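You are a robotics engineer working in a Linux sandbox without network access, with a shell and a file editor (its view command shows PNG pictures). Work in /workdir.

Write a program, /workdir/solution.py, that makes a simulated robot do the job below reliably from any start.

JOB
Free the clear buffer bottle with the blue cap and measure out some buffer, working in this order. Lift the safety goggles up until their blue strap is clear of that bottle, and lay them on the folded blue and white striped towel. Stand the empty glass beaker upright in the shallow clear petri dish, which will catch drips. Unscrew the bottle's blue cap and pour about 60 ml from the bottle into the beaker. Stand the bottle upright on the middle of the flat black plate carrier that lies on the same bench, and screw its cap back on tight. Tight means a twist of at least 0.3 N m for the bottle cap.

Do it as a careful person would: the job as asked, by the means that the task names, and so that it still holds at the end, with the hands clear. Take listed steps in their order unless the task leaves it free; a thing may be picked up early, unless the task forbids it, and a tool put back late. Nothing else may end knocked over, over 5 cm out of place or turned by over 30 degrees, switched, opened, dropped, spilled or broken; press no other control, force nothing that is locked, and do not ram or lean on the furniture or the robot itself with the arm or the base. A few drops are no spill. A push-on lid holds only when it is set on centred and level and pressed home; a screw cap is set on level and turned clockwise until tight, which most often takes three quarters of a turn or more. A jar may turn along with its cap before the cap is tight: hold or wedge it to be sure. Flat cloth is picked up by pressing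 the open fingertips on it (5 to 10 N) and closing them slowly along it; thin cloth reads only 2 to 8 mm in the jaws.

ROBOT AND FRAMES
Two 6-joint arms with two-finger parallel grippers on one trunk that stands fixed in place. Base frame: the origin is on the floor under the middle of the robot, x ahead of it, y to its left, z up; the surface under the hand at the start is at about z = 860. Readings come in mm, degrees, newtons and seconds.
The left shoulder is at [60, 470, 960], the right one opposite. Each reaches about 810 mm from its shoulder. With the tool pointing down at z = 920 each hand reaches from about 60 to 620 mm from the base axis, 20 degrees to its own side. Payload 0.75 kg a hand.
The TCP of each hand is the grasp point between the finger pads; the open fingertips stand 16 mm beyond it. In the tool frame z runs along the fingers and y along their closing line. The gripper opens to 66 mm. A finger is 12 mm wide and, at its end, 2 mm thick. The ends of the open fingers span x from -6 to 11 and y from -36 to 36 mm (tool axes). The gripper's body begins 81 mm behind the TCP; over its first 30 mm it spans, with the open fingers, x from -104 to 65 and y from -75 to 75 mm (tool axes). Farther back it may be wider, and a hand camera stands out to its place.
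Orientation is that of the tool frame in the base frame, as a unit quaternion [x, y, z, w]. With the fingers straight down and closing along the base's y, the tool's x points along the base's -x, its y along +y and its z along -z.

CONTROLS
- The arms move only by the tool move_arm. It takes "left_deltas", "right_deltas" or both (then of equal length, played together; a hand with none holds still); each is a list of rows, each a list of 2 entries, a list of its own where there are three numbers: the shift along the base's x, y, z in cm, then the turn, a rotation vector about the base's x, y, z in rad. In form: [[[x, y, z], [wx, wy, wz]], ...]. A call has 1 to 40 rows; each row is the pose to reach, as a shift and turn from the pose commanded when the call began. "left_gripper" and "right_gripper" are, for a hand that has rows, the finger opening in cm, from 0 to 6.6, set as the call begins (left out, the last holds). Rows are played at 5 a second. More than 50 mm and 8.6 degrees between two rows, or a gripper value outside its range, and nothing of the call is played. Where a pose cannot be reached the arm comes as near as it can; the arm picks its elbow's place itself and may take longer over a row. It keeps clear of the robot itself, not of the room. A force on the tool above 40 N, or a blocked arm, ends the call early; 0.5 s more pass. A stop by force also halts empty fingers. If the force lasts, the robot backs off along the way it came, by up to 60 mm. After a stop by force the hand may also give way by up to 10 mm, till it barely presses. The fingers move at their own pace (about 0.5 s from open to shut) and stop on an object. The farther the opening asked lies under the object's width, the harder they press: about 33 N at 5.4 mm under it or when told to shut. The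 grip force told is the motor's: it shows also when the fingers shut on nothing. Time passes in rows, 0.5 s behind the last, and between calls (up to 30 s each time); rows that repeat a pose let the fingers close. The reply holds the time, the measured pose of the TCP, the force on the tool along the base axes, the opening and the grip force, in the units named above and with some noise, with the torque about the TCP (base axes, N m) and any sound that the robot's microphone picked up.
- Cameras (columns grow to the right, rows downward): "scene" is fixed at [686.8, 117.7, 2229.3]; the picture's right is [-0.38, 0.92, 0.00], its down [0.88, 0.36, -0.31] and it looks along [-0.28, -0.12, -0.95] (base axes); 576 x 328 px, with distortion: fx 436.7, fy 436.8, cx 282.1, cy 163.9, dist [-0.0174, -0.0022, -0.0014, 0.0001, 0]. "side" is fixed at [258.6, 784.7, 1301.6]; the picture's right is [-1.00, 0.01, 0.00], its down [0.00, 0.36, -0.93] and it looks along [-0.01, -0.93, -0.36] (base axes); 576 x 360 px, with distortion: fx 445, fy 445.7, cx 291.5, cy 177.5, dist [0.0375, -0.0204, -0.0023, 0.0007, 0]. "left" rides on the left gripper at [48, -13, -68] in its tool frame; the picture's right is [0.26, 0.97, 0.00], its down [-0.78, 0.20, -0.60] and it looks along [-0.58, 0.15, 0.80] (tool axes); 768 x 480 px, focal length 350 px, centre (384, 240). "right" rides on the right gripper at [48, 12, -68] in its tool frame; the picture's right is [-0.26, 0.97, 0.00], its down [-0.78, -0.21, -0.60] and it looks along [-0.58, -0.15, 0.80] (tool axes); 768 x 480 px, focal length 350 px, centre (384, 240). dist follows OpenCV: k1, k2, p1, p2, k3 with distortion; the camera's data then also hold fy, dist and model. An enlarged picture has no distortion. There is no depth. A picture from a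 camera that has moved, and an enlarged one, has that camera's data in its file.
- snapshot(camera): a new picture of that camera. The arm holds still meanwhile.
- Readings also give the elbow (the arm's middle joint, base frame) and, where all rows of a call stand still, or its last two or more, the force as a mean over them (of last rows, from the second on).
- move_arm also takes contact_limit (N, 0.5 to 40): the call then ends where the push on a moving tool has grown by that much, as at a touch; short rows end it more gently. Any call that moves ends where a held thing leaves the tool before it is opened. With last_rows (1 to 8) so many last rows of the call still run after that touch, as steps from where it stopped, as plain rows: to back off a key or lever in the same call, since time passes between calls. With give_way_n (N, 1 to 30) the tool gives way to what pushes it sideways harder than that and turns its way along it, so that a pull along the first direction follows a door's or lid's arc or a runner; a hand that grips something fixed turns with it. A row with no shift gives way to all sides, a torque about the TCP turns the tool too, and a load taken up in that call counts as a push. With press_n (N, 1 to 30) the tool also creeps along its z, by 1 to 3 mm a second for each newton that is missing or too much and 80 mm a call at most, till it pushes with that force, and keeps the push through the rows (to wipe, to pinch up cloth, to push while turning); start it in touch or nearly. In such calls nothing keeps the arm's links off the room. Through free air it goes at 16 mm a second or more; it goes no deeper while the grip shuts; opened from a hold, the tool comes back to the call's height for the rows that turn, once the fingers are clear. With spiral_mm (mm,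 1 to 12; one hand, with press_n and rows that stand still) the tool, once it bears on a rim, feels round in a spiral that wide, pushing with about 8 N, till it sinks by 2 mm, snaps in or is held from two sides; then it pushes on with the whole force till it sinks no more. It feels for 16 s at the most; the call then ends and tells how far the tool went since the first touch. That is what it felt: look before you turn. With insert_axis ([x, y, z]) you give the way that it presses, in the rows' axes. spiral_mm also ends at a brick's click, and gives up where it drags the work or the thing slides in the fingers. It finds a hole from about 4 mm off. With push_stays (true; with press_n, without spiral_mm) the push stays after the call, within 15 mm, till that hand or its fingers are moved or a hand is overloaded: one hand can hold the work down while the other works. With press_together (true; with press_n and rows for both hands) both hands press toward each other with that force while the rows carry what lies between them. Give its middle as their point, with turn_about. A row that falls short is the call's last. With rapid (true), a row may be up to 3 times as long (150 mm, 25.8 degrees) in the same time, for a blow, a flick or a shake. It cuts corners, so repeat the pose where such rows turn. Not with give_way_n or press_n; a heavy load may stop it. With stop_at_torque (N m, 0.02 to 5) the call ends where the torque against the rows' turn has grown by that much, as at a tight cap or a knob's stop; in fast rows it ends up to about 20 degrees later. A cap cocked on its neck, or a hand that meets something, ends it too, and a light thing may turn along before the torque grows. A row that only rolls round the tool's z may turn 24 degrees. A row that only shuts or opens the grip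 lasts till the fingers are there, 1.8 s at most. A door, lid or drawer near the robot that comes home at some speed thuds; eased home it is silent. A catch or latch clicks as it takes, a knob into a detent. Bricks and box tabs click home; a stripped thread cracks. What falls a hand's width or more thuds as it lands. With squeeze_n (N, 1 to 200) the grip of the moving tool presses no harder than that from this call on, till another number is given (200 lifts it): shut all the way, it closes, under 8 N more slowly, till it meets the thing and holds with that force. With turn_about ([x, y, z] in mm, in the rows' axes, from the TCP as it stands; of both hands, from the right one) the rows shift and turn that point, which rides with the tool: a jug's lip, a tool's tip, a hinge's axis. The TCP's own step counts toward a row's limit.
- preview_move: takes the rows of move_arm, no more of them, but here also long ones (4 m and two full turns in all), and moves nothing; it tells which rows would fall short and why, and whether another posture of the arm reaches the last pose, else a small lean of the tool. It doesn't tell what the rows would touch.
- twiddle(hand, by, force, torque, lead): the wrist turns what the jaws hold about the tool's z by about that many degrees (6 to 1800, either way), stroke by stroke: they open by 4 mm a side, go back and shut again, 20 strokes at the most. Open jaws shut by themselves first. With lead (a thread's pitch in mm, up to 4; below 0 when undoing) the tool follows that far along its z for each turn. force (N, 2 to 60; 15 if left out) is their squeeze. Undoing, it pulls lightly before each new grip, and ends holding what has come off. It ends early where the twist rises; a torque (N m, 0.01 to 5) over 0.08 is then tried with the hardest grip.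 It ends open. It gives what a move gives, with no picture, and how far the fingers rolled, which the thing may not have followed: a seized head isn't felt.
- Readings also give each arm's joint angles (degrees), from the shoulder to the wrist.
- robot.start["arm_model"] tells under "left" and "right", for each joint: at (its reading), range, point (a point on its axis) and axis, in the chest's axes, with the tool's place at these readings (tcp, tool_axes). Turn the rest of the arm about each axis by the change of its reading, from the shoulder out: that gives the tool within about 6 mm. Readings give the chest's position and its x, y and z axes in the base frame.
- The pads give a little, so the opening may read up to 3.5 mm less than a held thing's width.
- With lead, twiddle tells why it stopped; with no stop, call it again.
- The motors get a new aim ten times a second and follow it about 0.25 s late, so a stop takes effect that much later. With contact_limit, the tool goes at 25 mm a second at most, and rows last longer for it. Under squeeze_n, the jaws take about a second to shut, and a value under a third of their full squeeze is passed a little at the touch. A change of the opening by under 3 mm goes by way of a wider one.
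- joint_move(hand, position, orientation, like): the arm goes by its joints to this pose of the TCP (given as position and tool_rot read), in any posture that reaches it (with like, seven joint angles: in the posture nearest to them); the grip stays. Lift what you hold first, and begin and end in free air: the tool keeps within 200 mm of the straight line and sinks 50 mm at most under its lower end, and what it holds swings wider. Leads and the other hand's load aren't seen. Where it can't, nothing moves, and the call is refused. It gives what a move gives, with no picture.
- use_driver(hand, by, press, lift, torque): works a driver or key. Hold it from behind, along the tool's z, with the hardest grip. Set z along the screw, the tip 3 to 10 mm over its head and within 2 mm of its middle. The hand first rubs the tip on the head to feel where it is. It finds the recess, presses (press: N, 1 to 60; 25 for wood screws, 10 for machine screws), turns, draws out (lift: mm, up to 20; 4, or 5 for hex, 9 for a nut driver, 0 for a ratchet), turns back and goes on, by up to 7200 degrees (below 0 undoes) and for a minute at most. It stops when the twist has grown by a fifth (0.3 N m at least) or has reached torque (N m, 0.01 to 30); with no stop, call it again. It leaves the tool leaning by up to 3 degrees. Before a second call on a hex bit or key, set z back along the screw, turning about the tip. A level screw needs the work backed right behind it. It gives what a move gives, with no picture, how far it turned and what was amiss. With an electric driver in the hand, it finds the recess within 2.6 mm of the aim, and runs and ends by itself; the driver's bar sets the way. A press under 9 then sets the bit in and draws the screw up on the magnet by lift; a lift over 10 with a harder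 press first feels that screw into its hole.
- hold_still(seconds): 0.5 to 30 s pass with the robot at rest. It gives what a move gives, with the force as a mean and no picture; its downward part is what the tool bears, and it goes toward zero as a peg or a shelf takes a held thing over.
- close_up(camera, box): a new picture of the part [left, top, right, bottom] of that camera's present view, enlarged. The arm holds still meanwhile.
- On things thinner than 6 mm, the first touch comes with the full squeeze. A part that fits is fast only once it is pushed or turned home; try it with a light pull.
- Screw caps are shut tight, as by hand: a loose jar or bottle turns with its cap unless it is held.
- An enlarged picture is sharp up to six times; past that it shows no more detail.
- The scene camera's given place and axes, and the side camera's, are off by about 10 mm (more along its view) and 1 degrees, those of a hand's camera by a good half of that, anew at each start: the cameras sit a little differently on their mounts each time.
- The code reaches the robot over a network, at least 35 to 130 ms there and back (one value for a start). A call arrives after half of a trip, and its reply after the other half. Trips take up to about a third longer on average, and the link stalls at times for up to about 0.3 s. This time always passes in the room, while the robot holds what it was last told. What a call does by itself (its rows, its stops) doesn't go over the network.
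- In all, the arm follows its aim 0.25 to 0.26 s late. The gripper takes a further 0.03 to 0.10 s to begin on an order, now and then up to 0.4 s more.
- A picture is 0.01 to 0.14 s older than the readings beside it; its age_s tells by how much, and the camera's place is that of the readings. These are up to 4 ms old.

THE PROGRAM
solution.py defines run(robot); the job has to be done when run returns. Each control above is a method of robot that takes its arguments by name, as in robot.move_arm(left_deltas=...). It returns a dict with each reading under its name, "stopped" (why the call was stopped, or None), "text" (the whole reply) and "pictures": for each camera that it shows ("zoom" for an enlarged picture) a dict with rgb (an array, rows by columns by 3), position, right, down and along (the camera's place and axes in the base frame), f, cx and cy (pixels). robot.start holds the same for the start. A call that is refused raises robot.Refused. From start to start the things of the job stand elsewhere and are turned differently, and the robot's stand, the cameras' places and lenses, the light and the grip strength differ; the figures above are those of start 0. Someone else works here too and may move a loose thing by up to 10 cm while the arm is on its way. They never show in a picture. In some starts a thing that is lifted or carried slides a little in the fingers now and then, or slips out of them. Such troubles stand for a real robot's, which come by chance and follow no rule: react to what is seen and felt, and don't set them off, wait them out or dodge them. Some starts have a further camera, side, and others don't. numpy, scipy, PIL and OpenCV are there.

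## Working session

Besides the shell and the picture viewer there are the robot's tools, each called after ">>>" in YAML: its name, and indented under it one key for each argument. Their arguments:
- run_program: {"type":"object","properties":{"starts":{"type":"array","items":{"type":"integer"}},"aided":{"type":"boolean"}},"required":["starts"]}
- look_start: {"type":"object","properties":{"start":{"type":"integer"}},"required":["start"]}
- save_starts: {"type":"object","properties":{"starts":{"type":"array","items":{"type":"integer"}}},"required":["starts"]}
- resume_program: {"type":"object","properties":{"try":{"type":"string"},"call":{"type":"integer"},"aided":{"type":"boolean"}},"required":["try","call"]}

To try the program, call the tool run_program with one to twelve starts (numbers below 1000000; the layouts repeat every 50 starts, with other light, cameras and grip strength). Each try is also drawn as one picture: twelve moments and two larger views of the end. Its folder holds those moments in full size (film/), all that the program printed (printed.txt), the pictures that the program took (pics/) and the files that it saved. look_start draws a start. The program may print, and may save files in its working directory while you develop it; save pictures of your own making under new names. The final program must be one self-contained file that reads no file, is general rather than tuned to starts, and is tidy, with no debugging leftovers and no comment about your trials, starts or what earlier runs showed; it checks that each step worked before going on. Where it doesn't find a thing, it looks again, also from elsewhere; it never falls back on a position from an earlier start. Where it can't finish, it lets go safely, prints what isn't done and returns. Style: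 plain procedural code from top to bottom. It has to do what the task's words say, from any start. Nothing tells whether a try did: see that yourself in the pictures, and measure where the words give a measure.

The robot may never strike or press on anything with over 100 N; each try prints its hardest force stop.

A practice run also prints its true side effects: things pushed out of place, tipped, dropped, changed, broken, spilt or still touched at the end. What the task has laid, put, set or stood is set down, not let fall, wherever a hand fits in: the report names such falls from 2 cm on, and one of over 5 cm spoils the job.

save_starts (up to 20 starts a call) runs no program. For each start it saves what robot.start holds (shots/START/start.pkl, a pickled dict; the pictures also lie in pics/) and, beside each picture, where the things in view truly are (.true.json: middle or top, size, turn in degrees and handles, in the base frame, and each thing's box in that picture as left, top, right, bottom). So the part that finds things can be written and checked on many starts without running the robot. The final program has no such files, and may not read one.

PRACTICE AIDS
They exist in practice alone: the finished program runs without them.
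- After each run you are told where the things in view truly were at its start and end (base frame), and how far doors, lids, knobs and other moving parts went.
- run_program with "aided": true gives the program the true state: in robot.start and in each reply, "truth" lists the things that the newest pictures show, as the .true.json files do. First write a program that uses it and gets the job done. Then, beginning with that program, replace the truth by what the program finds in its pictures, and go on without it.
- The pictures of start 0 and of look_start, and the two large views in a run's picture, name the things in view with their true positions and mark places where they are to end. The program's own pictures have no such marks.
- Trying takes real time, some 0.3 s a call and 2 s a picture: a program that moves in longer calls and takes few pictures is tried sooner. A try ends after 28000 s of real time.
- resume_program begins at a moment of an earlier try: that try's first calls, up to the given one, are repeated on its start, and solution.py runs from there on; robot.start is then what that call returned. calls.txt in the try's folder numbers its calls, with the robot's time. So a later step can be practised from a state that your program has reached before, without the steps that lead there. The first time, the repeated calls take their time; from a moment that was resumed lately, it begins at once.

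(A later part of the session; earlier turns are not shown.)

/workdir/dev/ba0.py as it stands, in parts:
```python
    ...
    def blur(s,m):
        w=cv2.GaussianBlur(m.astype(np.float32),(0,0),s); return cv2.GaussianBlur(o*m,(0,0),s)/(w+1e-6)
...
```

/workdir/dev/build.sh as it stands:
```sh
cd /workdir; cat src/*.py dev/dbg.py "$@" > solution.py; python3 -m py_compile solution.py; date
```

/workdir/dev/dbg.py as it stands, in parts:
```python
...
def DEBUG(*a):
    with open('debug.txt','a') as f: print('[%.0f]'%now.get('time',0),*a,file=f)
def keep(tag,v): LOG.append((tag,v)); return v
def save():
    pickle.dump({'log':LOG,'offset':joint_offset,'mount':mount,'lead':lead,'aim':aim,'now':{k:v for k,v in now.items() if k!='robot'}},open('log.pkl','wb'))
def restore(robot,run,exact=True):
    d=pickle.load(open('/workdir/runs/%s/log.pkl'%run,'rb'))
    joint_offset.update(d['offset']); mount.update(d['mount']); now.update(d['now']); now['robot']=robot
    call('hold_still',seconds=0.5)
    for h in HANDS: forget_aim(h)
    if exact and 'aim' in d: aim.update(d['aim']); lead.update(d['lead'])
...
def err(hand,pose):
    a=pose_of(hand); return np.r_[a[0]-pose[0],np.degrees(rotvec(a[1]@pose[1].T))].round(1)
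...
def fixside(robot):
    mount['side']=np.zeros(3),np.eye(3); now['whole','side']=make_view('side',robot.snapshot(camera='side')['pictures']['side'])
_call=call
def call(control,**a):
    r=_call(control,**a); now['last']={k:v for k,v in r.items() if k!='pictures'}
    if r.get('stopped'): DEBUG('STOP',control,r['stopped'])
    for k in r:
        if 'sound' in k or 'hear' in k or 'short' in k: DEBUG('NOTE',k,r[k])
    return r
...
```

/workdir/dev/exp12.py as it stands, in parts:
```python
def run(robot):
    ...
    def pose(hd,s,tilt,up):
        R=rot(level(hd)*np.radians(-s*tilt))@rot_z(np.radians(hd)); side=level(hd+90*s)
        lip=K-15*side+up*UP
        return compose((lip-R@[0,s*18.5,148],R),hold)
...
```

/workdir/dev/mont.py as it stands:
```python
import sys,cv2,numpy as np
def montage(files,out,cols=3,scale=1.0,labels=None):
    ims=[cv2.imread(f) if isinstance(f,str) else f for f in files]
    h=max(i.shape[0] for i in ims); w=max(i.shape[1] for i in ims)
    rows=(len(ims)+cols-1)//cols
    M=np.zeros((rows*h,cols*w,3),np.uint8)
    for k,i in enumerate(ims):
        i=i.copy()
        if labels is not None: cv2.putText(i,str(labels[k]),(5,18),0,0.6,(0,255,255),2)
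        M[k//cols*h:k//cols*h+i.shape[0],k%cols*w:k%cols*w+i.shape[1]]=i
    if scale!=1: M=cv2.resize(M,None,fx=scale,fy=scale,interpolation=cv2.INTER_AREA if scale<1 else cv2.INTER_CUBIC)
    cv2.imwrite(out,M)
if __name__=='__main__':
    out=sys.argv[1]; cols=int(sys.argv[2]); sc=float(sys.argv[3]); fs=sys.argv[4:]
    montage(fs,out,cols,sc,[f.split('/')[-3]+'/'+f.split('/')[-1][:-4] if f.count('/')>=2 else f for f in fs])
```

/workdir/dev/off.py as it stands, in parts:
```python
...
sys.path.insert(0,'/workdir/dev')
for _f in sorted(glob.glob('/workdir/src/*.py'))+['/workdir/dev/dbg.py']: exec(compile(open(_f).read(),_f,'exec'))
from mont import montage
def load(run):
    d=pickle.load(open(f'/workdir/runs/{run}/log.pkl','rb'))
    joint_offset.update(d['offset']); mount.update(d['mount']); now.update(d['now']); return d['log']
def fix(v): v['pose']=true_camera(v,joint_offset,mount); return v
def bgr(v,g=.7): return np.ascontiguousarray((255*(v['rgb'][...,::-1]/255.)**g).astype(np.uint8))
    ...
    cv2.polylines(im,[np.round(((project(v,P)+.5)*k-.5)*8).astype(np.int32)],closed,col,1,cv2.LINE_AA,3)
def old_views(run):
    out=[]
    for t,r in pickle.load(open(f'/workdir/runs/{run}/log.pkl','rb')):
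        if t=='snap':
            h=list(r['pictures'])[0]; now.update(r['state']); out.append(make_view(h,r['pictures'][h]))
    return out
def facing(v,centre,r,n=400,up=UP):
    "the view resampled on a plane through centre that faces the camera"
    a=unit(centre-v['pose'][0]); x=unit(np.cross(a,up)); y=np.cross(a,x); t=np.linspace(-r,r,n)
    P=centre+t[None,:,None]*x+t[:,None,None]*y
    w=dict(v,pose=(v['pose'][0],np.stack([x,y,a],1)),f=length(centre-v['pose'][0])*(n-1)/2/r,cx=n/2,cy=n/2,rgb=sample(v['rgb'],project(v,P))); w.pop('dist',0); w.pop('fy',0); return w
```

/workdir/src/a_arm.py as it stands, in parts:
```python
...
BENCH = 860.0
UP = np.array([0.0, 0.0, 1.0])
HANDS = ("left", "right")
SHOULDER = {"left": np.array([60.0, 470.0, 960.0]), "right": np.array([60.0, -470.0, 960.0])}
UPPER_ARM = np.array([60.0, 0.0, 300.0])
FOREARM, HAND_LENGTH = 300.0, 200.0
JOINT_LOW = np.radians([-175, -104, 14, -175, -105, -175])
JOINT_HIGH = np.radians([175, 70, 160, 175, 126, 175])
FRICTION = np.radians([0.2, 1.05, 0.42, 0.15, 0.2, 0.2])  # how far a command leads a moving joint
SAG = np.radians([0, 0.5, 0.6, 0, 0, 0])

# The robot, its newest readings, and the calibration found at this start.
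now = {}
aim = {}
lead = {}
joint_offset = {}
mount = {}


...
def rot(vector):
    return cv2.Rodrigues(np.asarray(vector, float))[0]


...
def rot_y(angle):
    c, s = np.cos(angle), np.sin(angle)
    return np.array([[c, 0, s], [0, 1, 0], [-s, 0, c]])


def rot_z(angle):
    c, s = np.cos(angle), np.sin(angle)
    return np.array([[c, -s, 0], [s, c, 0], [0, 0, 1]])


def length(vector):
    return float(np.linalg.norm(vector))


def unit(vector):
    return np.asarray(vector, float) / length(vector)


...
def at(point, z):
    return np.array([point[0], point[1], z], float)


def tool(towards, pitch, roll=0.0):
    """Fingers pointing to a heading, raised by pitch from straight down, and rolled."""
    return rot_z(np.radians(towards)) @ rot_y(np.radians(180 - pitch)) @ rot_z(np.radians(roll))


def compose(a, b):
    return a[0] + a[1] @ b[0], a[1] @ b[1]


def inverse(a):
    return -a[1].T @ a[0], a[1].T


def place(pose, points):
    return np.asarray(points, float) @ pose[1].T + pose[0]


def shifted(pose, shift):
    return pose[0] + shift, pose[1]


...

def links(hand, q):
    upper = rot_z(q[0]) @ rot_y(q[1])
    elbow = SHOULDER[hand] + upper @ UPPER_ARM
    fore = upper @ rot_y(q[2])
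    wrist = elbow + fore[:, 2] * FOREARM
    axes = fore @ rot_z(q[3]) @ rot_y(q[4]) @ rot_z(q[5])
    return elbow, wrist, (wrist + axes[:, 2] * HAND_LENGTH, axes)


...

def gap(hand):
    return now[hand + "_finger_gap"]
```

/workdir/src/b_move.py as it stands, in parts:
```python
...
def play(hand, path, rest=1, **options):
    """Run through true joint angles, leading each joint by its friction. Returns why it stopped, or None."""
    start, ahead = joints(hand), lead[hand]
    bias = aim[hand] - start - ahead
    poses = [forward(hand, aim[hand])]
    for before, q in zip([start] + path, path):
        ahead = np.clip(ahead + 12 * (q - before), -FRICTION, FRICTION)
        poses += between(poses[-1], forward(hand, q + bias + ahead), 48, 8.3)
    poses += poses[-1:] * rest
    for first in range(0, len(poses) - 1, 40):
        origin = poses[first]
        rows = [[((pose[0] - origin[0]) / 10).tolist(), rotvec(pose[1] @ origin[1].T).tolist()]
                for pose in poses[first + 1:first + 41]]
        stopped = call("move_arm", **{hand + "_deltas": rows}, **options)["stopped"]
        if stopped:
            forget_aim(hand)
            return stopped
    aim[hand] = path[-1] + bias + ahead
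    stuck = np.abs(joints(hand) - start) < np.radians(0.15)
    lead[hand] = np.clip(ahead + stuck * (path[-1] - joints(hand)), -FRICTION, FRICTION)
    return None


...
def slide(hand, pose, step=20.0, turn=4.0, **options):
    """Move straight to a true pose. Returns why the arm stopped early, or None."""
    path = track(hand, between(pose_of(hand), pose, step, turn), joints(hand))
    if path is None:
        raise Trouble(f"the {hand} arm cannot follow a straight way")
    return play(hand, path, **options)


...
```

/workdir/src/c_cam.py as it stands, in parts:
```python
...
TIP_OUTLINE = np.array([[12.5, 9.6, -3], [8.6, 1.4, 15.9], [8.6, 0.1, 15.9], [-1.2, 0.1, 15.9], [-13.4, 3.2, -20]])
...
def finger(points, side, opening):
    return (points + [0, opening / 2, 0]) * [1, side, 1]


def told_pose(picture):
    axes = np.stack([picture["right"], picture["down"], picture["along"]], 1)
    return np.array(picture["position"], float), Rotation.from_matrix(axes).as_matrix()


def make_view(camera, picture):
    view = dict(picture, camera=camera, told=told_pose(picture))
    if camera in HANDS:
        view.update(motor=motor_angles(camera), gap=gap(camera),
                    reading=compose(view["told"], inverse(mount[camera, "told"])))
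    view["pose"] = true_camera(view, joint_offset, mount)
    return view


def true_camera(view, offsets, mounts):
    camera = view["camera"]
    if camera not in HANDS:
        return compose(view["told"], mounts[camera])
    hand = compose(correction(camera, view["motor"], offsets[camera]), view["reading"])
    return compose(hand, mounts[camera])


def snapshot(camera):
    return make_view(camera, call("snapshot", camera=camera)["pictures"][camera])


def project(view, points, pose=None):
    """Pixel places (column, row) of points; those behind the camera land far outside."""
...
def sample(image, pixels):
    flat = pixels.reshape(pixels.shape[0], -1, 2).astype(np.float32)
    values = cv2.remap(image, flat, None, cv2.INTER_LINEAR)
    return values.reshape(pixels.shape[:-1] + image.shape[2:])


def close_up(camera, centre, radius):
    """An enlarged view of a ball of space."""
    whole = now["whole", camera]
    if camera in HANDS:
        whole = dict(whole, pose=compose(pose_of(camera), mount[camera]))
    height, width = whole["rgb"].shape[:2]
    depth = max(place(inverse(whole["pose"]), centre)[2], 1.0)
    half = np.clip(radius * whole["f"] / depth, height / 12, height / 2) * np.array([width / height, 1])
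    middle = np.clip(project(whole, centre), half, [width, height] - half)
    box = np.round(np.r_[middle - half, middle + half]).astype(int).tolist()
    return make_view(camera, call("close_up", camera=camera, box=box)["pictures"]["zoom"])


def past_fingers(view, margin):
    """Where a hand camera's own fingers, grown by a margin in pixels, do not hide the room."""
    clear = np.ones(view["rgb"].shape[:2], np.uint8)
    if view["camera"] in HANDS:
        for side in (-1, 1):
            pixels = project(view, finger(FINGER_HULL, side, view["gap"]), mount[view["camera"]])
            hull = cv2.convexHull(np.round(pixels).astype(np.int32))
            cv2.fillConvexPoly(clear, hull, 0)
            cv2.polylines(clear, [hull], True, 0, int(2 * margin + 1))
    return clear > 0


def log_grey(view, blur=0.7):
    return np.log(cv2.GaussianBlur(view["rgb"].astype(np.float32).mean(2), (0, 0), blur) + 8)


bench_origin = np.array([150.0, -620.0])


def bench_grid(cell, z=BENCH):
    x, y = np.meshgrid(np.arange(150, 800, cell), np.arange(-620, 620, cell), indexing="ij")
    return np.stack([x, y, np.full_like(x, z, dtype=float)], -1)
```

```bash
cd /workdir && mkdir -p old && cp -r src old/src_v1 && python3 - <<'E'
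import re
s=open('src/a_arm.py').read()
s=s.replace('''# The robot, its newest readings, and the calibration found at this start.
now = {}
aim = {}
lead = {}
joint_offset = {}
mount = {}
''','''now = {}  # the robot and its newest readings
aim = {}  # for each hand, the motor angles last commanded
lead = {}  # how far that command leads the joints
model = {}  # the joints' offsets and the true places of shoulders and cameras
''')
a=s.index('def links(hand, q):'); b=s.index('def gap(hand):')
s=s[:a]+'''def links(shoulder, q):
    """The elbow, the wrist and the tool's pose."""
    upper = shoulder[1] @ rot_z(q[0]) @ rot_y(q[1])
    elbow = shoulder[0] + upper @ UPPER_ARM
    fore = upper @ rot_y(q[2])
    wrist = elbow + fore[:, 2] * FOREARM
    axes = fore @ rot_z(q[3]) @ rot_y(q[4]) @ rot_z(q[5])
    return elbow, wrist, (wrist + axes[:, 2] * HAND_LENGTH, axes)


def forward(hand, q):
    return links(model[hand, "shoulder"], q)[2]


def as_told(hand, motor):
    """The pose that the robot itself reckons from motor angles."""
    return links((SHOULDER[hand], np.eye(3)), motor)[2]


def postures(hand, pose):
    """The elbow-up joint angles that reach a pose."""
    position, axes = compose(inverse(model[hand, "shoulder"]), pose)
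    wrist = position - axes[:, 2] * HAND_LENGTH
    upper, crook = length(UPPER_ARM), np.arctan2(UPPER_ARM[0], UPPER_ARM[2])
    cosine = (wrist @ wrist - upper ** 2 - FOREARM ** 2) / (2 * upper * FOREARM)
    if abs(cosine) > 1:
        return []
    bend = np.arccos(cosine)
    lean = np.arctan2(np.hypot(*wrist[:2]), wrist[2])
    lean -= np.arctan2(FOREARM * np.sin(bend), upper + FOREARM * cosine)
    swing = np.arctan2(wrist[1], wrist[0])
    m = (rot_z(swing) @ rot_y(lean + bend)).T @ axes
    found = [np.array([swing, lean - crook, bend + crook, np.arctan2(s * m[1, 2], s * m[0, 2]),
                       s * np.arccos(np.clip(m[2, 2], -1, 1)), np.arctan2(s * m[2, 1], -s * m[2, 0])])
             for s in (1, -1)]
    return [q for q in found if joint_room(hand, q) > 0]


def joint_room(hand, q):
    """Degrees left to the nearest joint end."""
    motor = q - model[hand, "offset"]
    return float(np.degrees(min((motor - JOINT_LOW).min(), (JOINT_HIGH - motor).min())))


def nearest_posture(hand, pose, q):
    return min(postures(hand, pose), key=lambda other: np.abs(other - q).sum(), default=None)


def motor_signs(hand):
    side = -1 if hand == "left" else 1
    return np.array([side, 1, 1, side, 1, side])


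def motor_angles(hand):
    return np.radians(np.delete(now[hand + "_joint angles"], 2)) * motor_signs(hand)


def joints(hand):
    return motor_angles(hand) + model[hand, "offset"]


def reading(hand):
    return np.array(now[hand + "_position"]), Rotation.from_quat(now[hand + "_tool_rot"]).as_matrix()


def rounding(hand, pose):
    """A pose of the robot's telling, relative to the one that its rounded joint angles give."""
    return compose(inverse(as_told(hand, motor_angles(hand))), pose)


def pose_of(hand):
    return compose(forward(hand, joints(hand)), rounding(hand, reading(hand)))


'''+s[b:]
open('src/a_arm.py','w').write(s)

s=open('src/b_move.py').read()
s=s.replace('poses = [forward(hand, aim[hand])]','poses = [as_told(hand, aim[hand])]').replace('forward(hand, q + bias + ahead)','as_told(hand, q + bias + ahead)')
open('src/b_move.py','w').write(s)

s=open('src/c_cam.py').read()
a=s.index('def make_view'); b=s.index('def snapshot')
s=s[:a]+'''def make_view(camera, picture):
    view = dict(picture, camera=camera, told=told_pose(picture))
    if camera in HANDS:
        tool_pose = compose(view["told"], inverse(model[camera, "told camera"]))
        view.update(motor=motor_angles(camera), gap=gap(camera), told=rounding(camera, tool_pose))
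    view["pose"] = true_camera(view, model)
    return view


def true_camera(view, guess):
    camera, carrier = view["camera"], view["told"]
    if camera in HANDS:
        carrier = compose(links(guess[camera, "shoulder"], view["motor"] + guess[camera, "offset"])[2], carrier)
    return compose(carrier, guess[camera, "camera"])


'''+s[b:]
s=s.replace('mount[camera])','model[camera, "camera"])').replace('mount[view["camera"]]','model[view["camera"], "camera"]')
s=s.replace('''bench_origin = np.array([150.0, -620.0])


def bench_grid(cell, z=BENCH):
    x, y = np.meshgrid(np.arange(150, 800, cell), np.arange(-620, 620, cell), indexing="ij")
    return np.stack([x, y, np.full_like(x, z, dtype=float)], -1)
''','''def grid(low, high, cell, z):
    x, y = np.meshgrid(np.arange(low[0], high[0], cell), np.arange(low[1], high[1], cell), indexing="ij")
    return np.stack([x, y, np.full(x.shape, z)], -1)
''')
open('src/c_cam.py','w').write(s)
s=open('src/a_arm.py').read()
s=s.replace('UP = np.array([0.0, 0.0, 1.0])\n','WORKSPACE = np.array([[150.0, -620.0], [800.0, 620.0]])\nUP = np.array([0.0, 0.0, 1.0])\n')
open('src/a_arm.py','w').write(s)
E
cat > src/d_cal.py <<'E'


# ---------------------------------------------------------------- calibration

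# For the left hand (mirrored for the right): TCP, heading, pitch and roll of each survey view.
SURVEY = [((330, 330, 1110), -25, 0, 0), ((420, 230, 1080), -35, -10, -70), ((330, 130, 1090), -50, 0, 10),
          ((400, -40, 1090), -60, 42, 165), ((300, 20, 1080), -25, 40, 150), ((370, 230, 1080), -75, 45, 100),
          ((300, 330, 1070), 15, 40, 140), ((380, 400, 1090), -10, 0, 60)]
# Expected errors: per arm its joints, its camera's place and turn, its shoulder's place and lean; the scene camera.
SPREAD = np.array([1, 1, 1, 2.5, 2.5, 2.5, 5, 5, 8, 0.7, 0.7, 0.7, 3, 3, 3, 0.35, 0.35] * 2 + [8, 8, 16, 1, 1, 1])
PATCH = 15


def model_from(x):
    guess = {("scene", "camera"): (x[-6:-3], rot(np.radians(x[-3:])))}
    for hand, part in zip(HANDS, x[:-6].reshape(2, -1)):
        guess[hand, "offset"] = np.radians(part[:6])
        guess[hand, "camera"] = compose(model[hand, "told camera"], (part[6:9], rot(np.radians(part[9:12]))))
        guess[hand, "shoulder"] = SHOULDER[hand] + part[12:15], rot(np.radians([*part[15:], 0]))
    return guess


def bench_pattern(view, cell, margin):
    """The bench's mottling as a view sees it, laid flat, where it is usable, and how well that fills each patch."""
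    points = grid(*WORKSPACE, cell, BENCH)
    red, green, blue = cv2.split(view["rgb"].astype(np.float32))
    high, low = np.maximum(np.maximum(red, green), blue), np.minimum(np.minimum(red, green), blue)
    plain = past_fingers(view, margin) & (high - low < 0.25 * high + 8) & (high < 235)
    pixels = project(view, points)
    ray = points - view["pose"][0]
    footprint = (ray @ view["pose"][1][:, 2]) ** 2 / view["f"] / np.abs(ray[..., 2])
    usable = ((sample(plain.astype(np.float32), pixels) > 0.99) & (footprint < 4)).astype(np.float32)
    flat = sample(log_grey(view), pixels)

    def smooth(image, mm):
        return blur(image * usable, mm / cell) / (blur(usable, mm / cell) + 1e-6)

    edges = np.abs(smooth(flat, 1.0) - smooth(flat, 3.0)) > 0.055
    usable *= cv2.dilate(edges.astype(np.uint8), np.ones((int(10 / cell) | 1,) * 2)) == 0
    pattern = smooth(flat, 1.1 * cell) - smooth(flat, 6 * cell)
    pattern = np.clip(pattern / (np.sqrt(smooth(pattern ** 2, 18)) + 0.006), -2, 2) * usable
    cover = cv2.blur(usable, (2 * PATCH + 1,) * 2, borderType=cv2.BORDER_CONSTANT)
    return pattern, usable, cover[PATCH:-PATCH:PATCH, PATCH:-PATCH:PATCH]


def match_patterns(a, b, search, most):
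    """Grid places in pattern a and their likes in pattern b, as rows of (i, j, i, j)."""
    size, found = 2 * PATCH + 1, []
    corners = np.argwhere((a[2] > 0.6) & (b[2] > 0.5)) * PATCH
    wide = np.pad(b[0], search)
    for i, j in np.random.default_rng(search).permutation(corners)[:most]:
        patch, mask = (image[i:i + size, j:j + size] for image in a[:2])
        window, own = wide[i:i + 2 * search + size, j:j + 2 * search + size], float((patch ** 2).sum())
        energy = np.maximum(cv2.matchTemplate(window ** 2, mask, cv2.TM_CCORR), 0.4 * own)
        score = cv2.matchTemplate(window, patch, cv2.TM_CCORR) / np.sqrt(energy * own + 1e-6)
        u, v = np.unravel_index(score.argmax(), score.shape)
        if score[u, v] > (0.6 if search > 8 else 0.72) and 0 < min(u, v) and max(u, v) < 2 * search:
            di, dj = peak_shift(score[u - 1:u + 2, v]), peak_shift(score[u, v - 1:v + 2])
            found.append([i, j, i + u + di - search, j + v + dj - search])
    found = np.array(found, np.float32).reshape(-1, 4) + PATCH
    if search <= 8:
        return found
    if len(found) < 5:
        return found[:0]
    warp, agree = cv2.estimateAffine2D(found[:, :2].copy(), found[:, 2:].copy(), ransacReprojThreshold=1.8)
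    if warp is None or agree.sum() < 5 or np.abs(warp[:, :2] - np.eye(2)).max() > 0.25:
        return found[:0]
    return found[agree[:, 0] > 0]


def peak_shift(three):
    return float((three[2] - three[0]) / (2 * max(2 * three[1] - three[0] - three[2], 1e-9)))


def find_fingertips(hand, views):
    """Pixel places of both tips: their outline is the one edge that stays put in all views."""
    slopes = [np.clip(np.stack(np.gradient(log_grey(view, 1.0))[::-1], -1), -0.1, 0.1) for view in views]
    slope, view, tips = np.mean(slopes, 0), views[0], []
    shifts = np.stack(np.meshgrid(*[np.arange(-36, 36.1, 0.5)] * 2), -1).reshape(-1, 2)
    for side in (-1, 1):
        outline = project(view, finger(TIP_OUTLINE, side, view["gap"]), model[hand, "camera"])
        score = 0
        for a, b in (outline[0:2], outline[2:4], outline[3:5]):
            outward = -side * unit([b[1] - a[1], a[0] - b[0]])
            along = a + (b - a) * np.linspace(0.08, 0.92, 14)[:, None]
            score = score + sample(slope @ outward.astype(np.float32), along + shifts[:, None]).mean(1)
        tips.append(outline[2] + shifts[score.argmax()])
    return np.array(tips)


def fit_model(x, views, index, rays, tips, softness):
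    """The errors of joints and mounts under which matched rays meet on the bench, and how far apart they stay."""
    sharpness = np.array([1.0 if view["camera"] in HANDS else 0.3 for view in views])[index]
    hand_views = {view["camera"]: view for view in views if view["camera"] in HANDS}

    def apart(guess):
        positions, axes = (np.array(part)[index] for part in zip(*[true_camera(view, guess) for view in views]))
        way = np.einsum("nkij,nkj->nki", axes, rays)
        way *= (BENCH - positions[..., 2:]) / way[..., 2:]
        reach = np.linalg.norm(np.linalg.norm(way, axis=2) * sharpness, axis=1, keepdims=True)
        return np.diff((positions + way)[..., :2], axis=1)[:, 0] * 500 / reach

    def errors(x):
        guess = model_from(x)
        tip_errors = [project(view, finger(TIP_OUTLINE[2], side, view["gap"]), guess[hand, "camera"]) - tip
                      for hand, view in hand_views.items() for side, tip in zip((-1, 1), tips[hand])]
        return np.r_[(apart(guess) * weight).ravel(), 2 * np.ravel(tip_errors), x / SPREAD]

    for scale in softness:
        distance = np.linalg.norm(apart(model_from(x)), axis=1, keepdims=True)
        weight = 0.5 / np.sqrt(1 + (distance / scale) ** 2) / max(1, scale / 2)
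        error = errors(x)
        slopes = np.stack([errors(x + step) - error for step in np.diag(SPREAD) * 1e-3], 1)
        x = x - np.linalg.lstsq(slopes, error, rcond=None)[0] * SPREAD * 1e-3
    return x, np.linalg.norm(apart(model_from(x)), axis=1)


def calibrate(views):
    """Find the joints' offsets and the cameras' true mounts. Returns whether the views agree."""
    x = np.zeros(len(SPREAD))
    for cell, search, most, margin, softness in [(2.5, 32, 30, 25, (40, 40, 15, 6, 3, 3)), (2.5, 16, 20, 12, (10, 5, 2, 2)),
                                                 (1.5, 5, 40, 8, (3, 2, 1, 1))]:
        patterns = [bench_pattern(view, cell, margin) for view in views]
        index, rays = [], []
        for a, b in itertools.combinations(range(len(views)), 2):
            if views[a]["camera"] in HANDS or views[b]["camera"] in HANDS:
                for found in match_patterns(patterns[a], patterns[b], search, most):
                    index.append([a, b])
                    rays.append([place(inverse(views[k]["pose"]), at(WORKSPACE[0] + cell * part, BENCH))
                                 for k, part in ((a, found[:2]), (b, found[2:]))])
        if len(index) < 30:
            return False
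        tips = {hand: find_fingertips(hand, [view for view in views if view["camera"] == hand]) for hand in HANDS}
        x, apart = fit_model(x, views, np.array(index), np.array(rays), tips, softness)
        model.update(model_from(x))
        for view in views:
            view["pose"] = true_camera(view, model)
        DEBUG('cal', cell, search, len(index), np.percentile(apart, [50, 75, 90]).round(2), x.round(1))
    now["whole", "scene"]["pose"] = true_camera(now["whole", "scene"], model)
    cameras = np.array([view["camera"] for view in views])[np.array(index)[apart < 2]]
    shared = [np.sum((cameras == a).any(1) & (cameras == b).any(1))
              for a, b in itertools.combinations(HANDS + ("scene",), 2)]
    DEBUG('shared', shared)
    return np.median(apart) < 1.5 and sorted(shared)[1] > 25


def begin(robot):
    now.clear()
    now.update({key: value for key, value in robot.start.items() if key.startswith(HANDS)}, robot=robot)
    for hand in HANDS:
        lead[hand], aim[hand] = np.zeros(6), motor_angles(hand)
        model[hand, "told camera"] = compose(inverse(reading(hand)), told_pose(robot.start["pictures"][hand]))
    model.update(model_from(np.zeros(len(SPREAD))))
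    for camera in HANDS + ("scene",):
        now["whole", camera] = make_view(camera, robot.start["pictures"][camera])
E
python3 - <<'E'
s=open('/workdir/src/c_cam.py').read()
s=s.replace('''def log_grey(view, blur=0.7):
    return np.log(cv2.GaussianBlur(view["rgb"].astype(np.float32).mean(2), (0, 0), blur) + 8)
''','''def blur(image, sigma):
    return cv2.GaussianBlur(np.asarray(image, np.float32), (0, 0), sigma)


def log_grey(view, sigma=0.7):
    return np.log(blur(view["rgb"] @ np.full(3, 1 / 3, np.float32), sigma) + 8)
''')
open('/workdir/src/c_cam.py','w').write(s)
s=open('/workdir/dev/dbg.py').read()
s=s.replace("'offset':joint_offset,'mount':mount,","'model':model,").replace("joint_offset.update(d['offset']); mount.update(d['mount']);","model.update(d['model']);").replace("mount['side']=","model['side','camera']=")
open('/workdir/dev/dbg.py','w').write(s)
s=open('/workdir/dev/off.py').read()
s=s.replace("joint_offset.update(d['offset']); mount.update(d['mount']);","model.update(d['model']);").replace("true_camera(v,joint_offset,mount)","true_camera(v,model)")
a=s.index('def old_views'); b=s.index('def facing'); s=s[:a]+s[b:]
open('/workdir/dev/off.py','w').write(s)
E
cat > dev/cal5.py <<'E'
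from dev.off import *
import cProfile,time
def DEBUG2(*a): print(*a)
import dev.off as O; O.DEBUG=DEBUG2
def conv(run):
    d=pickle.load(open(f'/workdir/runs/{run}/log.pkl','rb')); L=dict(d['log'])
    class R: start=L['start']
    begin(R); V=[]
    for v in L['views']:
        v=dict(v)
        if v['camera'] in HANDS: v['told']=compose(inverse(as_told(v['camera'],v['motor'])),v['reading'])
        V.append(fix(v))
    return V
if __name__=='__main__':
  for s in(2,5,22):
    V=conv(f'006_start{s}'); t=time.time()
    if s==2: cProfile.run('print(calibrate(V))','/tmp/prof')
    else: print(calibrate(V))
    print(time.time()-t)
  import pstats; pstats.Stats('/tmp/prof').sort_stats('cumtime').print_stats(14)
E
python3 -m dev.cal5 | cut -c1-330
```

```text
cal 2.5 32 1346 [0.97 1.64 2.55] [ 0.2  0.   0.2 -1.   0.1 -0.5 -1.8 10.  -5.6  0.6 -0.1 -0.4  0.3  0.1  0.2 -0.2 -0.1  0.3  0.5 -0.7 -1.6  1.8 -4.3  0.4  1.4 -3.9  0.  -0.3  0.4 -0.5 -0.7 -0.6  0.1 -0.2  3.8  1.9  7.9  0.4  0.8  0.2]
cal 2.5 16 1184 [0.85 1.51 2.49] [ 0.2 -0.   0.2 -1.   0.1 -0.7 -1.8  9.2 -6.5  0.5 -0.2 -0.2  0.1  0.2 -0.1 -0.1 -0.   0.4  0.5 -0.6 -1.6  1.8 -4.2  0.4  1.4 -4.1  0.  -0.3  0.3 -0.3 -0.4 -1.2  0.1 -0.3  1.4  2.2  8.6  0.4  0.9  0.1]
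cal 1.5 5 2328 [0.64 1.13 1.77] [ 0.2 -0.   0.2 -1.   0.1 -0.7 -1.8  9.3 -6.7  0.5 -0.1 -0.3  0.4  0.1 -0.5 -0.1 -0.   0.4  0.6 -0.7 -1.6  1.8 -4.3  0.4  1.4 -4.   0.  -0.3  0.3 -0.2 -0.5 -1.7  0.1 -0.3  3.1 -0.6  8.3  0.3  0.8  0.1]
shared [np.int64(990), np.int64(232), np.int64(130)]
True
34.48666954040527
cal 2.5 32 963 [1.26 2.06 3.04] [ 1.1  0.1 -0.3 -3.6 -0.  -2.2 -3.4 -7.2 -1.2 -0.2 -0.1  0.9  0.4 -0.6 -0.7 -0.2  0.   1.2  0.  -0.4 -4.4 -0.5 -5.5  0.4  9.1 -1.7 -0.2 -0.1 -0.1 -1.1  1.1  1.8 -0.2  0.6 -1.1  5.9 -5.2 -0.2  0.1  0.6]
cal 2.5 16 1187 [0.9  1.54 2.25] [ 1.1  0.3 -0.5 -3.6  0.1 -1.3 -4.  -6.  -0.8 -0.   0.4  0.1  0.3  0.3 -0.9 -0.3  0.   1.3  0.2 -0.4 -4.4 -0.5 -6.1  0.9 10.8 -1.9  0.  -0.4  0.4 -1.1  0.5  0.9 -0.1  0.3 -2.4  7.5 -5.1 -0.2  0.2  0.5]
cal 1.5 5 2370 [0.67 1.1  1.74] [ 1.1  0.2 -0.4 -3.6  0.1 -1.5 -4.2 -6.2 -1.  -0.   0.4  0.2  0.4  0.4 -0.8 -0.2  0.   1.3  0.1 -0.3 -4.4 -0.5 -5.8  0.6 10.5 -1.9 -0.  -0.2  0.1 -1.   0.2  0.7 -0.1  0.3 -2.1  6.2 -5.1 -0.2  0.2  0.6]
shared [np.int64(1015), np.int64(221), np.int64(154)]
True
29.42834162712097
cal 2.5 32 1095 [1.19 1.83 2.78] [ -0.4  -0.8  -0.1  -0.8  -3.9   2.   -5.   -7.7   7.9  -0.5   0.3   0.6  -2.4  -0.2  -1.2   0.2   0.9  -0.6  -0.1   0.6  -0.2  -0.6  -3.    0.8  -2.    4.8   0.1  -0.4   0.9   1.    0.7   1.5   0.    0.  -10.5   0.6
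 -14.1  -0.4  -0.2   1.3]
cal 2.5 16 1179 [0.88 1.4  2.2 ] [ -0.3  -0.7   0.1  -0.9  -4.    2.8  -5.3  -7.2   8.6  -0.4   0.7  -0.   -3.    0.4  -1.8   0.    0.6  -0.6  -0.2   0.6  -0.2  -0.6  -2.8   1.   -2.1   5.2   0.2  -0.3   0.8   0.9   0.4   1.1  -0.   -0.1 -16.3   1.4
 -17.4  -0.4   0.1   1.3]
cal 1.5 5 2458 [0.75 1.19 1.74] [ -0.4  -0.7   0.1  -0.9  -4.    2.7  -5.4  -7.2   8.8  -0.4   0.6   0.1  -3.2   0.6  -0.8   0.1   0.7  -0.6  -0.3   0.7  -0.2  -0.6  -2.7   0.8  -2.2   5.3   0.1  -0.2   0.7   1.1   0.6   0.5  -0.   -0.1 -17.4  -0.5
 -17.   -0.5   0.1   1.2]
shared [np.int64(1148), np.int64(155), np.int64(219)]
True
34.67707800865173
Mon Dec 21 17:30:07 2026    /tmp/prof

         580343 function calls (580212 primitive calls) in 34.482 seconds

   Ordered by: cumulative time
   List reduced from 261 to 14 due to restriction <14>

   ncalls  tottime  percall  cumtime  percall filename:lineno(function)
        1    0.000    0.000   34.481   34.481 {built-in method builtins.exec}
        1    0.002    0.002   34.481   34.481 <string>:1(<module>)
        1    0.100    0.100   34.479   34.479 /workdir/src/d_cal.py:118(calibrate)
      504    1.508    0.003   24.776    0.049 /workdir/src/d_cal.py:46(match_patterns)
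    22898   22.560    0.001   22.560    0.001 {matchTemplate}
       57    0.634    0.011    6.111    0.107 /workdir/src/d_cal.py:23(bench_pattern)
     2461    0.656    0.000    3.044    0.001 /workdir/src/c_cam.py:40(project)
     2566    0.004    0.000    1.959    0.001 {method 'clip' of 'numpy.ndarray' objects}
        3    0.011    0.004    1.754    0.585 /workdir/src/d_cal.py:91(fit_model)
      574    0.035    0.000    1.632    0.003 /workdir/src/d_cal.py:103(errors)
        6    0.345    0.058    1.612    0.269 /workdir/src/d_cal.py:75(find_fingertips)
```

```bash
cd /workdir && python3 - <<'E'
import cv2,numpy as np,time
from numpy.lib.stride_tricks import sliding_window_view as sw
for n in(41,63,95):
    w=np.random.rand(n,n).astype(np.float32); p=np.random.rand(31,31).astype(np.float32)
    for th in(2,1):
        cv2.setNumThreads(th); t=time.time()
        for k in range(200): cv2.matchTemplate(w,p,cv2.TM_CCORR)
        print(n,th,(time.time()-t)/200*1e3)
    t=time.time()
    for k in range(200): cv2.filter2D(w,-1,p)
    print(' f2d',(time.time()-t)/200*1e3)
    from scipy import fft
    W=np.random.rand(30,n,n).astype(np.float32); P=np.random.rand(30,31,31).astype(np.float32); m=fft.next_fast_len(n,True); t=time.time()
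    for k in range(10): fft.irfft2(fft.rfft2(W,(m,m))*fft.rfft2(P,(m,m)).conj())
    print(' fft',(time.time()-t)/300*1e3)
E
cat > dev/exp13.py <<'E'
def jmove(hand,q):
    m=q-model[hand,'offset']; p,R=as_told(hand,m); t=now.get('time',0); t0=_time.time()
    r=call('joint_move',hand=hand,position=p.tolist(),orientation=Rotation.from_matrix(R).as_quat().tolist(),like=np.insert(np.degrees(m*motor_signs(hand)),2,0).tolist())
    DEBUG('jm',round(now['time']-t,1),round(_time.time()-t0,1),np.degrees(q).round(),np.degrees(joints(hand)-q).round(2),[l for l in r['text'].split('\n') if not l.startswith(('left','right','chest','time'))])
    aim[hand]=m; lead[hand]=np.zeros(6)
def run(robot):
    begin(robot); keep('start',robot.start)
    h='left'
    for p,a,b,c in [((300,400,1160),0,0,0),((400,100,1100),-40,80,0),((420,50,1100),-80,80,0),((300,400,1160),0,0,150),((300,400,1160),0,0,-150),((500,-50,1100),-50,80,0),((450,200,1100),-30,30,180),((150,650,1160),60,0,0)]:
        P=(np.array(p,float),tool(a,b,c)); q=nearest_posture(h,P,np.radians([0,0,90,0,0,0]))
        try: jmove(h,q)
        except robot.Refused as e: DEBUG('refused',e)
        call('move_arm',left_deltas=[[[0,0,0],[0,0,0]]]*3); DEBUG('  after',np.degrees(joints(h)-q).round(2),err(h,P))
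        slide(h,shifted(P,20*UP),step=5); DEBUG('  up',err(h,shifted(P,20*UP)))
    DEBUG(robot.preview_move(left_deltas=[[[30,-50,-10],[0,0,0]],[[0,-10,-25],[0,0,0]],[[15,-110,0],[0,0,0]]]))
E
bash dev/build.sh dev/exp13.py
```

```text
41 2 2.278975248336792
41 1 2.2078025341033936
 f2d 3.624526262283325
 fft 0.06914377212524414
63 2 0.0633394718170166
63 1 0.05968809127807617
 f2d 4.754670858383179
 fft 0.1470184326171875
95 2 0.1652061939239502
95 1 0.1702272891998291
 f2d 6.353738307952881
 fft 0.38704872131347656
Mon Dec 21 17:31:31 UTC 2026
```

>>> run_program:
  starts: [2]
  aided: true

```text
start 2: the program crashed; ended at 36 s after 17 calls; force stops 0; side effects: none; picture: runs/019_start2/film.png
truly, at the start (base frame, mm): safety goggles middle [365.0, 50.0, 897.0], turned -90.0 degrees; blotting towel top [285.0, -250.0, 876.0], turned -109.0 degrees; lab beaker middle [292.0, 248.0, 907.0], turned -101.0 degrees; petri dish top [429.0, 298.0, 864.0], turned 71.0 degrees; buffer bottle middle [375.0, 50.0, 934.0], turned -90.0 degrees; bench carrier top [555.0, -46.0, 884.0], turned -68.0 degrees; bottle cap middle [375.0, 50.0, 1003.0], turned -90.0 degrees; petri dish middle [429.0, 298.0, 867.0], turned 71.0 degrees; blotting towel middle [285.0, -250.0, 868.0], turned -109.0 degrees; teaching block middle [550.0, -610.0, 877.0], turned -82.0 degrees; plate lid middle [570.0, 170.0, 872.0], turned -6.0 degrees; microplate middle [570.0, 170.0, 867.0], turned -6.0 degrees; bench plate reader open key middle [671.0, -278.0, 1042.0], slid to -0.0 (shut 0.0, open 3.0); plate nest middle [570.0, 360.0, 872.0], turned -90.0 degrees
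truly, at the end (base frame, mm): safety goggles middle [365.0, 50.0, 897.0], turned -90.0 degrees; blotting towel top [285.0, -250.0, 876.0], turned -109.0 degrees; lab beaker middle [292.0, 248.0, 907.0], turned -101.0 degrees; petri dish top [429.0, 298.0, 864.0], turned 71.0 degrees; buffer bottle middle [375.0, 50.0, 934.0], turned -90.0 degrees; bench carrier top [555.0, -46.0, 884.0], turned -68.0 degrees; bottle cap middle [375.0, 50.0, 1003.0], turned -90.0 degrees; plate carrier middle [560.0, -44.0, 875.0], turned -68.0 degrees; bench plate reader open key middle [671.0, -278.0, 1042.0], slid to -0.0 (shut 0.0, open 3.0); plate lid middle [570.0, 170.0, 872.0], turned -6.0 degrees; microplate middle [570.0, 170.0, 867.0], turned -6.0 degrees; bench plate reader read key middle [671.0, -284.0, 945.0], slid to -0.0 (shut 0.0, open 3.0); bench plate reader tray middle [775.0, -127.0, 924.0], slid to 0.0 (shut 0.0, open 190.0); blotting towel middle [285.0, -250.0, 868.0], turned -109.0 degrees; microplate middle [840.0, 145.0, 1015.0], turned -90.0 degrees; microplate middle [840.0, 145.0, 1171.0], turned -90.0 degrees
truly, parts that move: bench plate reader open key slides from 0 (shut) to 3 (open) mm: -0 at the start, -0 to -0 on the way, -0 at the end; bench plate reader tray slides from 0 (shut) to 190 (open) mm: 0 at the start, 0 to 0 on the way, 0 at the end; bench plate reader read key slides from 0 (shut) to 3 (open) mm: -0 at the start, -0 to -0 on the way, -0 at the end
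Traceback (most recent call last):
  File "solution.py", line 595, in run
    slide(h,shifted(P,20*UP),step=5); DEBUG('  up',err(h,shifted(P,20*UP)))
    ~~~~~^^^^^^^^^^^^^^^^^^^^^^^^^^^
  File "solution.py", line 248, in slide
    raise Trouble(f"the {hand} arm cannot follow a straight way")
<run_path>.Trouble: the left arm cannot follow a straight way
```

```bash
cd /workdir && cat runs/019_start2/debug.txt | cut -c1-400
```

```text
[1] jm 1.4 1.1 [-16. -18.  89.   0. 109. -16.] [-0.34  1.33 -0.28 -0.    0.24 -0.24] []
[3]   after [-0.14  1.33 -0.18 -0.    0.14 -0.14] [ 3.6 -1.8 -4.6  0.3  1.1  0. ]
[4]   up [-1.9  1.5 -1.1 -0.   0.1  0.2]
[8] jm 3.3 2.0 [-52.  -4. 120. -39. -19.  35.] [ 0.35  0.2  -0.15  0.9   0.68 -0.85] []
[9]   after [ 0.35  0.2  -0.15  1.    0.58 -0.85] [ 0.8  0.5 -1.5  0.1  0.2 -0.3]
[11]   up [-1.1 -0.9 -9.9  0.9  1.1  0.1]
[14] jm 3.3 3.0 [-35.  11. 100.  83. -45. -70.] [-0.25  0.29  0.79  0.26  0.52  0.03] []
[15]   after [-0.25  0.29  0.69  0.36  0.42  0.03] [-1.9 -0.  -9.   1.   0.6  0.1]
[17]   up [ 3.4  0.1 -5.7  0.3  0.8  0. ]
[21] jm 3.7 2.6 [-16. -18.  89.   0. 109. 134.] [-0.44  1.33  0.82  0.4  -0.36 -0.54] []
[22]   after [-0.34  1.33  0.72  0.4  -0.26 -0.54] [ 3.2 -1.5 -9.4  0.8  1.6  0.3]
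[24]   up [-2.2  1.1  3.5 -0.5 -0.3 -0.3]
[29] jm 4.6 3.5 [ -16.  -18.   89.    0.  109. -166.] [ 0.06  1.03 -0.08 -0.1   0.04  0.36] []
[30]   after [ 0.06  1.03 -0.08 -0.1   0.04  0.36] [ 3.  -1.  -4.2  0.3  1.1 -0.3]
[32]   up [-0.6  0.4 -2.7  0.5  0.4  0.5]
[34] jm 3.0 2.2 [-50.  27.  75.   8.  -2.  -8.] [ 0.17  0.54  0.71  2.45  0.47 -2.61] []
[36]   after [ 0.17  0.54  0.61  2.05  0.37 -2.11] [  1.2   1.8 -12.7   1.1   1.    0.2]
```

```bash
cd /workdir && python3 - <<'E'
s=open('src/d_cal.py').read()
s=s.replace('(0.6 if search > 8 else 0.72)','0.65').replace('''    if search <= 8:
        return found
''','')
s=s.replace('''[(2.5, 32, 30, 25, (40, 40, 15, 6, 3, 3)), (2.5, 16, 20, 12, (10, 5, 2, 2)),
                                                 (1.5, 5, 40, 8, (3, 2, 1, 1))]''','MATCH_PASSES')
s=s.replace('PATCH = 15\n','''PATCH = 15
# Grid cell, search range in cells, patches per pair of views, margin round the fingers, outlier scales.
MATCH_PASSES = [(2.5, 32, 50, 25, (40, 40, 15, 6, 3, 3)), (2.5, 16, 40, 12, (10, 5, 2, 2)), (1.5, 16, 80, 8, (3, 2, 1, 1))]
''')
open('src/d_cal.py','w').write(s)
E
python3 -m dev.cal5 | cut -c1-330 | head -22
cat > dev/exp14.py <<'E'
def jmove(hand,q):
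    m=q-model[hand,'offset']; p,R=as_told(hand,m)
    r=call('joint_move',hand=hand,position=p.tolist(),orientation=Rotation.from_matrix(R).as_quat().tolist(),like=np.insert(np.degrees(m*motor_signs(hand)),2,0).tolist())
    aim[hand]=m; lead[hand]=np.clip(m-motor_angles(hand)+SAG,-FRICTION,FRICTION)
def run(robot):
    begin(robot); keep('start',robot.start)
    views=[]; q0=np.radians([0,0,90,0,90,0])
    jmove('right',nearest_posture('right',(np.array([150,-650,1160.]),tool(-60,0)),q0))
    for hand,s in(('left',1),('right',-1)):
        for p,a,b,c in SURVEY:
            pose=(np.array(p,float)*[1,s,1],tool(a*s,b,c*s))
            jmove(hand,nearest_posture(hand,pose,q0)); call('hold_still',seconds=.5)
            views.append(snapshot(hand)); views[-1]['truth']=now['last'].get('truth')
        jmove(hand,nearest_posture(hand,(np.array([150,s*650,1160.]),tool(s*60,0)),q0))
    for y in(-250,0,250): views.append(close_up('scene',np.array([440,y,BENCH]),220)); views[-1]['truth']=now['last'].get('truth')
    t=_time.time(); DEBUG(calibrate(views),_time.time()-t)
    keep('views',views)
    T={}
    for v in views:
        for t in v['truth']: T[t['name']+('' if 'centre' in t else ' top')]=t
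    keep('T',T); Z={}
    for n,r in(('buffer bottle',110),('lab beaker',80),('petri dish',80),('bench carrier top',110),('blotting towel',130)):
        Z[n]=close_up('scene',np.array(T[n].get('centre') or T[n]['top']),r)
    keep('Z',Z)
    save()
E
bash dev/build.sh dev/exp14.py
```

```text
cal 2.5 32 1525 [0.9 1.5 2.3] [ 0.2  0.   0.2 -1.   0.1 -0.5 -1.8 10.  -5.6  0.6 -0.1 -0.4  0.4  0.1  0.1 -0.1 -0.1  0.3  0.6 -0.7 -1.6  1.8 -4.4  0.4  1.4 -3.9  0.  -0.4  0.4 -0.5 -0.8 -0.8  0.1 -0.2  5.   1.8  8.   0.4  0.7  0.2]
cal 2.5 16 1787 [0.77 1.39 2.24] [ 0.2 -0.   0.2 -1.   0.1 -0.7 -1.8  9.2 -6.5  0.5 -0.2 -0.2  0.3  0.1 -0.1 -0.1 -0.   0.4  0.6 -0.7 -1.6  1.8 -4.2  0.4  1.4 -4.1  0.  -0.3  0.3 -0.4 -0.5 -1.2  0.1 -0.3  3.   1.7  8.1  0.4  0.8  0.1]
cal 1.5 16 4258 [0.61 1.1  1.61] [ 0.2 -0.1  0.2 -1.   0.1 -0.6 -1.9  9.4 -6.7  0.5 -0.1 -0.4  0.4 -0.  -0.5 -0.1 -0.   0.4  0.5 -0.7 -1.6  1.8 -4.3  0.4  1.3 -4.1 -0.  -0.3  0.3 -0.4 -0.5 -1.5  0.1 -0.3  3.9  0.4  8.1  0.3  0.8  0.1]
shared [np.int64(1813), np.int64(454), np.int64(291)]
True
11.309977769851685
cal 2.5 32 1033 [1.18 1.91 2.9 ] [ 1.1  0.2 -0.3 -3.6  0.  -2.3 -3.4 -7.1 -1.2 -0.1 -0.1  0.9  0.4 -0.4 -0.3 -0.2  0.1  1.2  0.1 -0.4 -4.4 -0.5 -5.5  0.5  9.1 -1.7 -0.2 -0.1 -0.1 -1.1  1.   2.1 -0.2  0.5 -1.8  6.  -5.5 -0.2  0.2  0.5]
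cal 2.5 16 1715 [0.83 1.33 2.  ] [ 1.1  0.3 -0.5 -3.6  0.1 -1.3 -4.  -6.  -0.8 -0.   0.4  0.1  0.3  0.3 -0.9 -0.3  0.   1.3  0.2 -0.4 -4.4 -0.5 -6.1  0.8 10.8 -1.8  0.  -0.4  0.4 -1.2  0.3  1.2 -0.1  0.3 -1.   7.9 -5.  -0.2  0.2  0.6]
cal 1.5 16 4193 [0.64 1.06 1.57] [ 1.1  0.2 -0.4 -3.6  0.1 -1.5 -4.3 -6.1 -1.1 -0.   0.4  0.2  0.3  0.4 -1.1 -0.3  0.   1.3  0.1 -0.4 -4.4 -0.5 -5.8  0.6 10.5 -1.8 -0.  -0.2  0.1 -1.2  0.3  0.7 -0.2  0.3 -1.5  7.8 -5.3 -0.2  0.2  0.6]
shared [np.int64(1850), np.int64(375), np.int64(352)]
True
10.955498695373535
cal 2.5 32 1146 [1.1  1.72 2.57] [ -0.4  -0.8  -0.1  -0.8  -3.9   2.   -4.9  -7.7   7.9  -0.5   0.3   0.6  -2.6   0.1  -0.4   0.2   0.9  -0.6  -0.1   0.6  -0.2  -0.6  -3.    0.9  -2.    4.8   0.1  -0.4   0.9   1.1   0.8   1.1   0.   -0.1 -12.5  -1.2
 -15.4  -0.5  -0.1   1.3]
cal 2.5 16 1715 [0.83 1.36 2.1 ] [ -0.3  -0.7  -0.   -0.9  -4.    2.8  -5.3  -7.1   8.7  -0.4   0.7  -0.   -3.2   0.5  -1.5   0.    0.7  -0.6  -0.2   0.7  -0.2  -0.6  -2.8   1.   -2.1   5.3   0.2  -0.3   0.8   0.9   0.4   1.4   0.   -0.1 -17.4   1.5
 -16.9  -0.4   0.1   1.2]
cal 1.5 16 4460 [0.72 1.15 1.67] [ -0.3  -0.7   0.   -0.9  -4.    2.7  -5.3  -7.1   8.9  -0.4   0.6   0.1  -3.4   0.7  -0.8   0.1   0.7  -0.6  -0.3   0.7  -0.2  -0.6  -2.7   1.   -2.2   5.6   0.1  -0.2   0.7   1.    0.6   0.8  -0.   -0.1 -19.2   0.2
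 -17.3  -0.4   0.2   1.2]
shared [np.int64(2049), np.int64(291), np.int64(444)]
True
13.388662815093994
Mon Dec 21 17:33:28 2026    /tmp/prof
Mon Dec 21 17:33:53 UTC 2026
```

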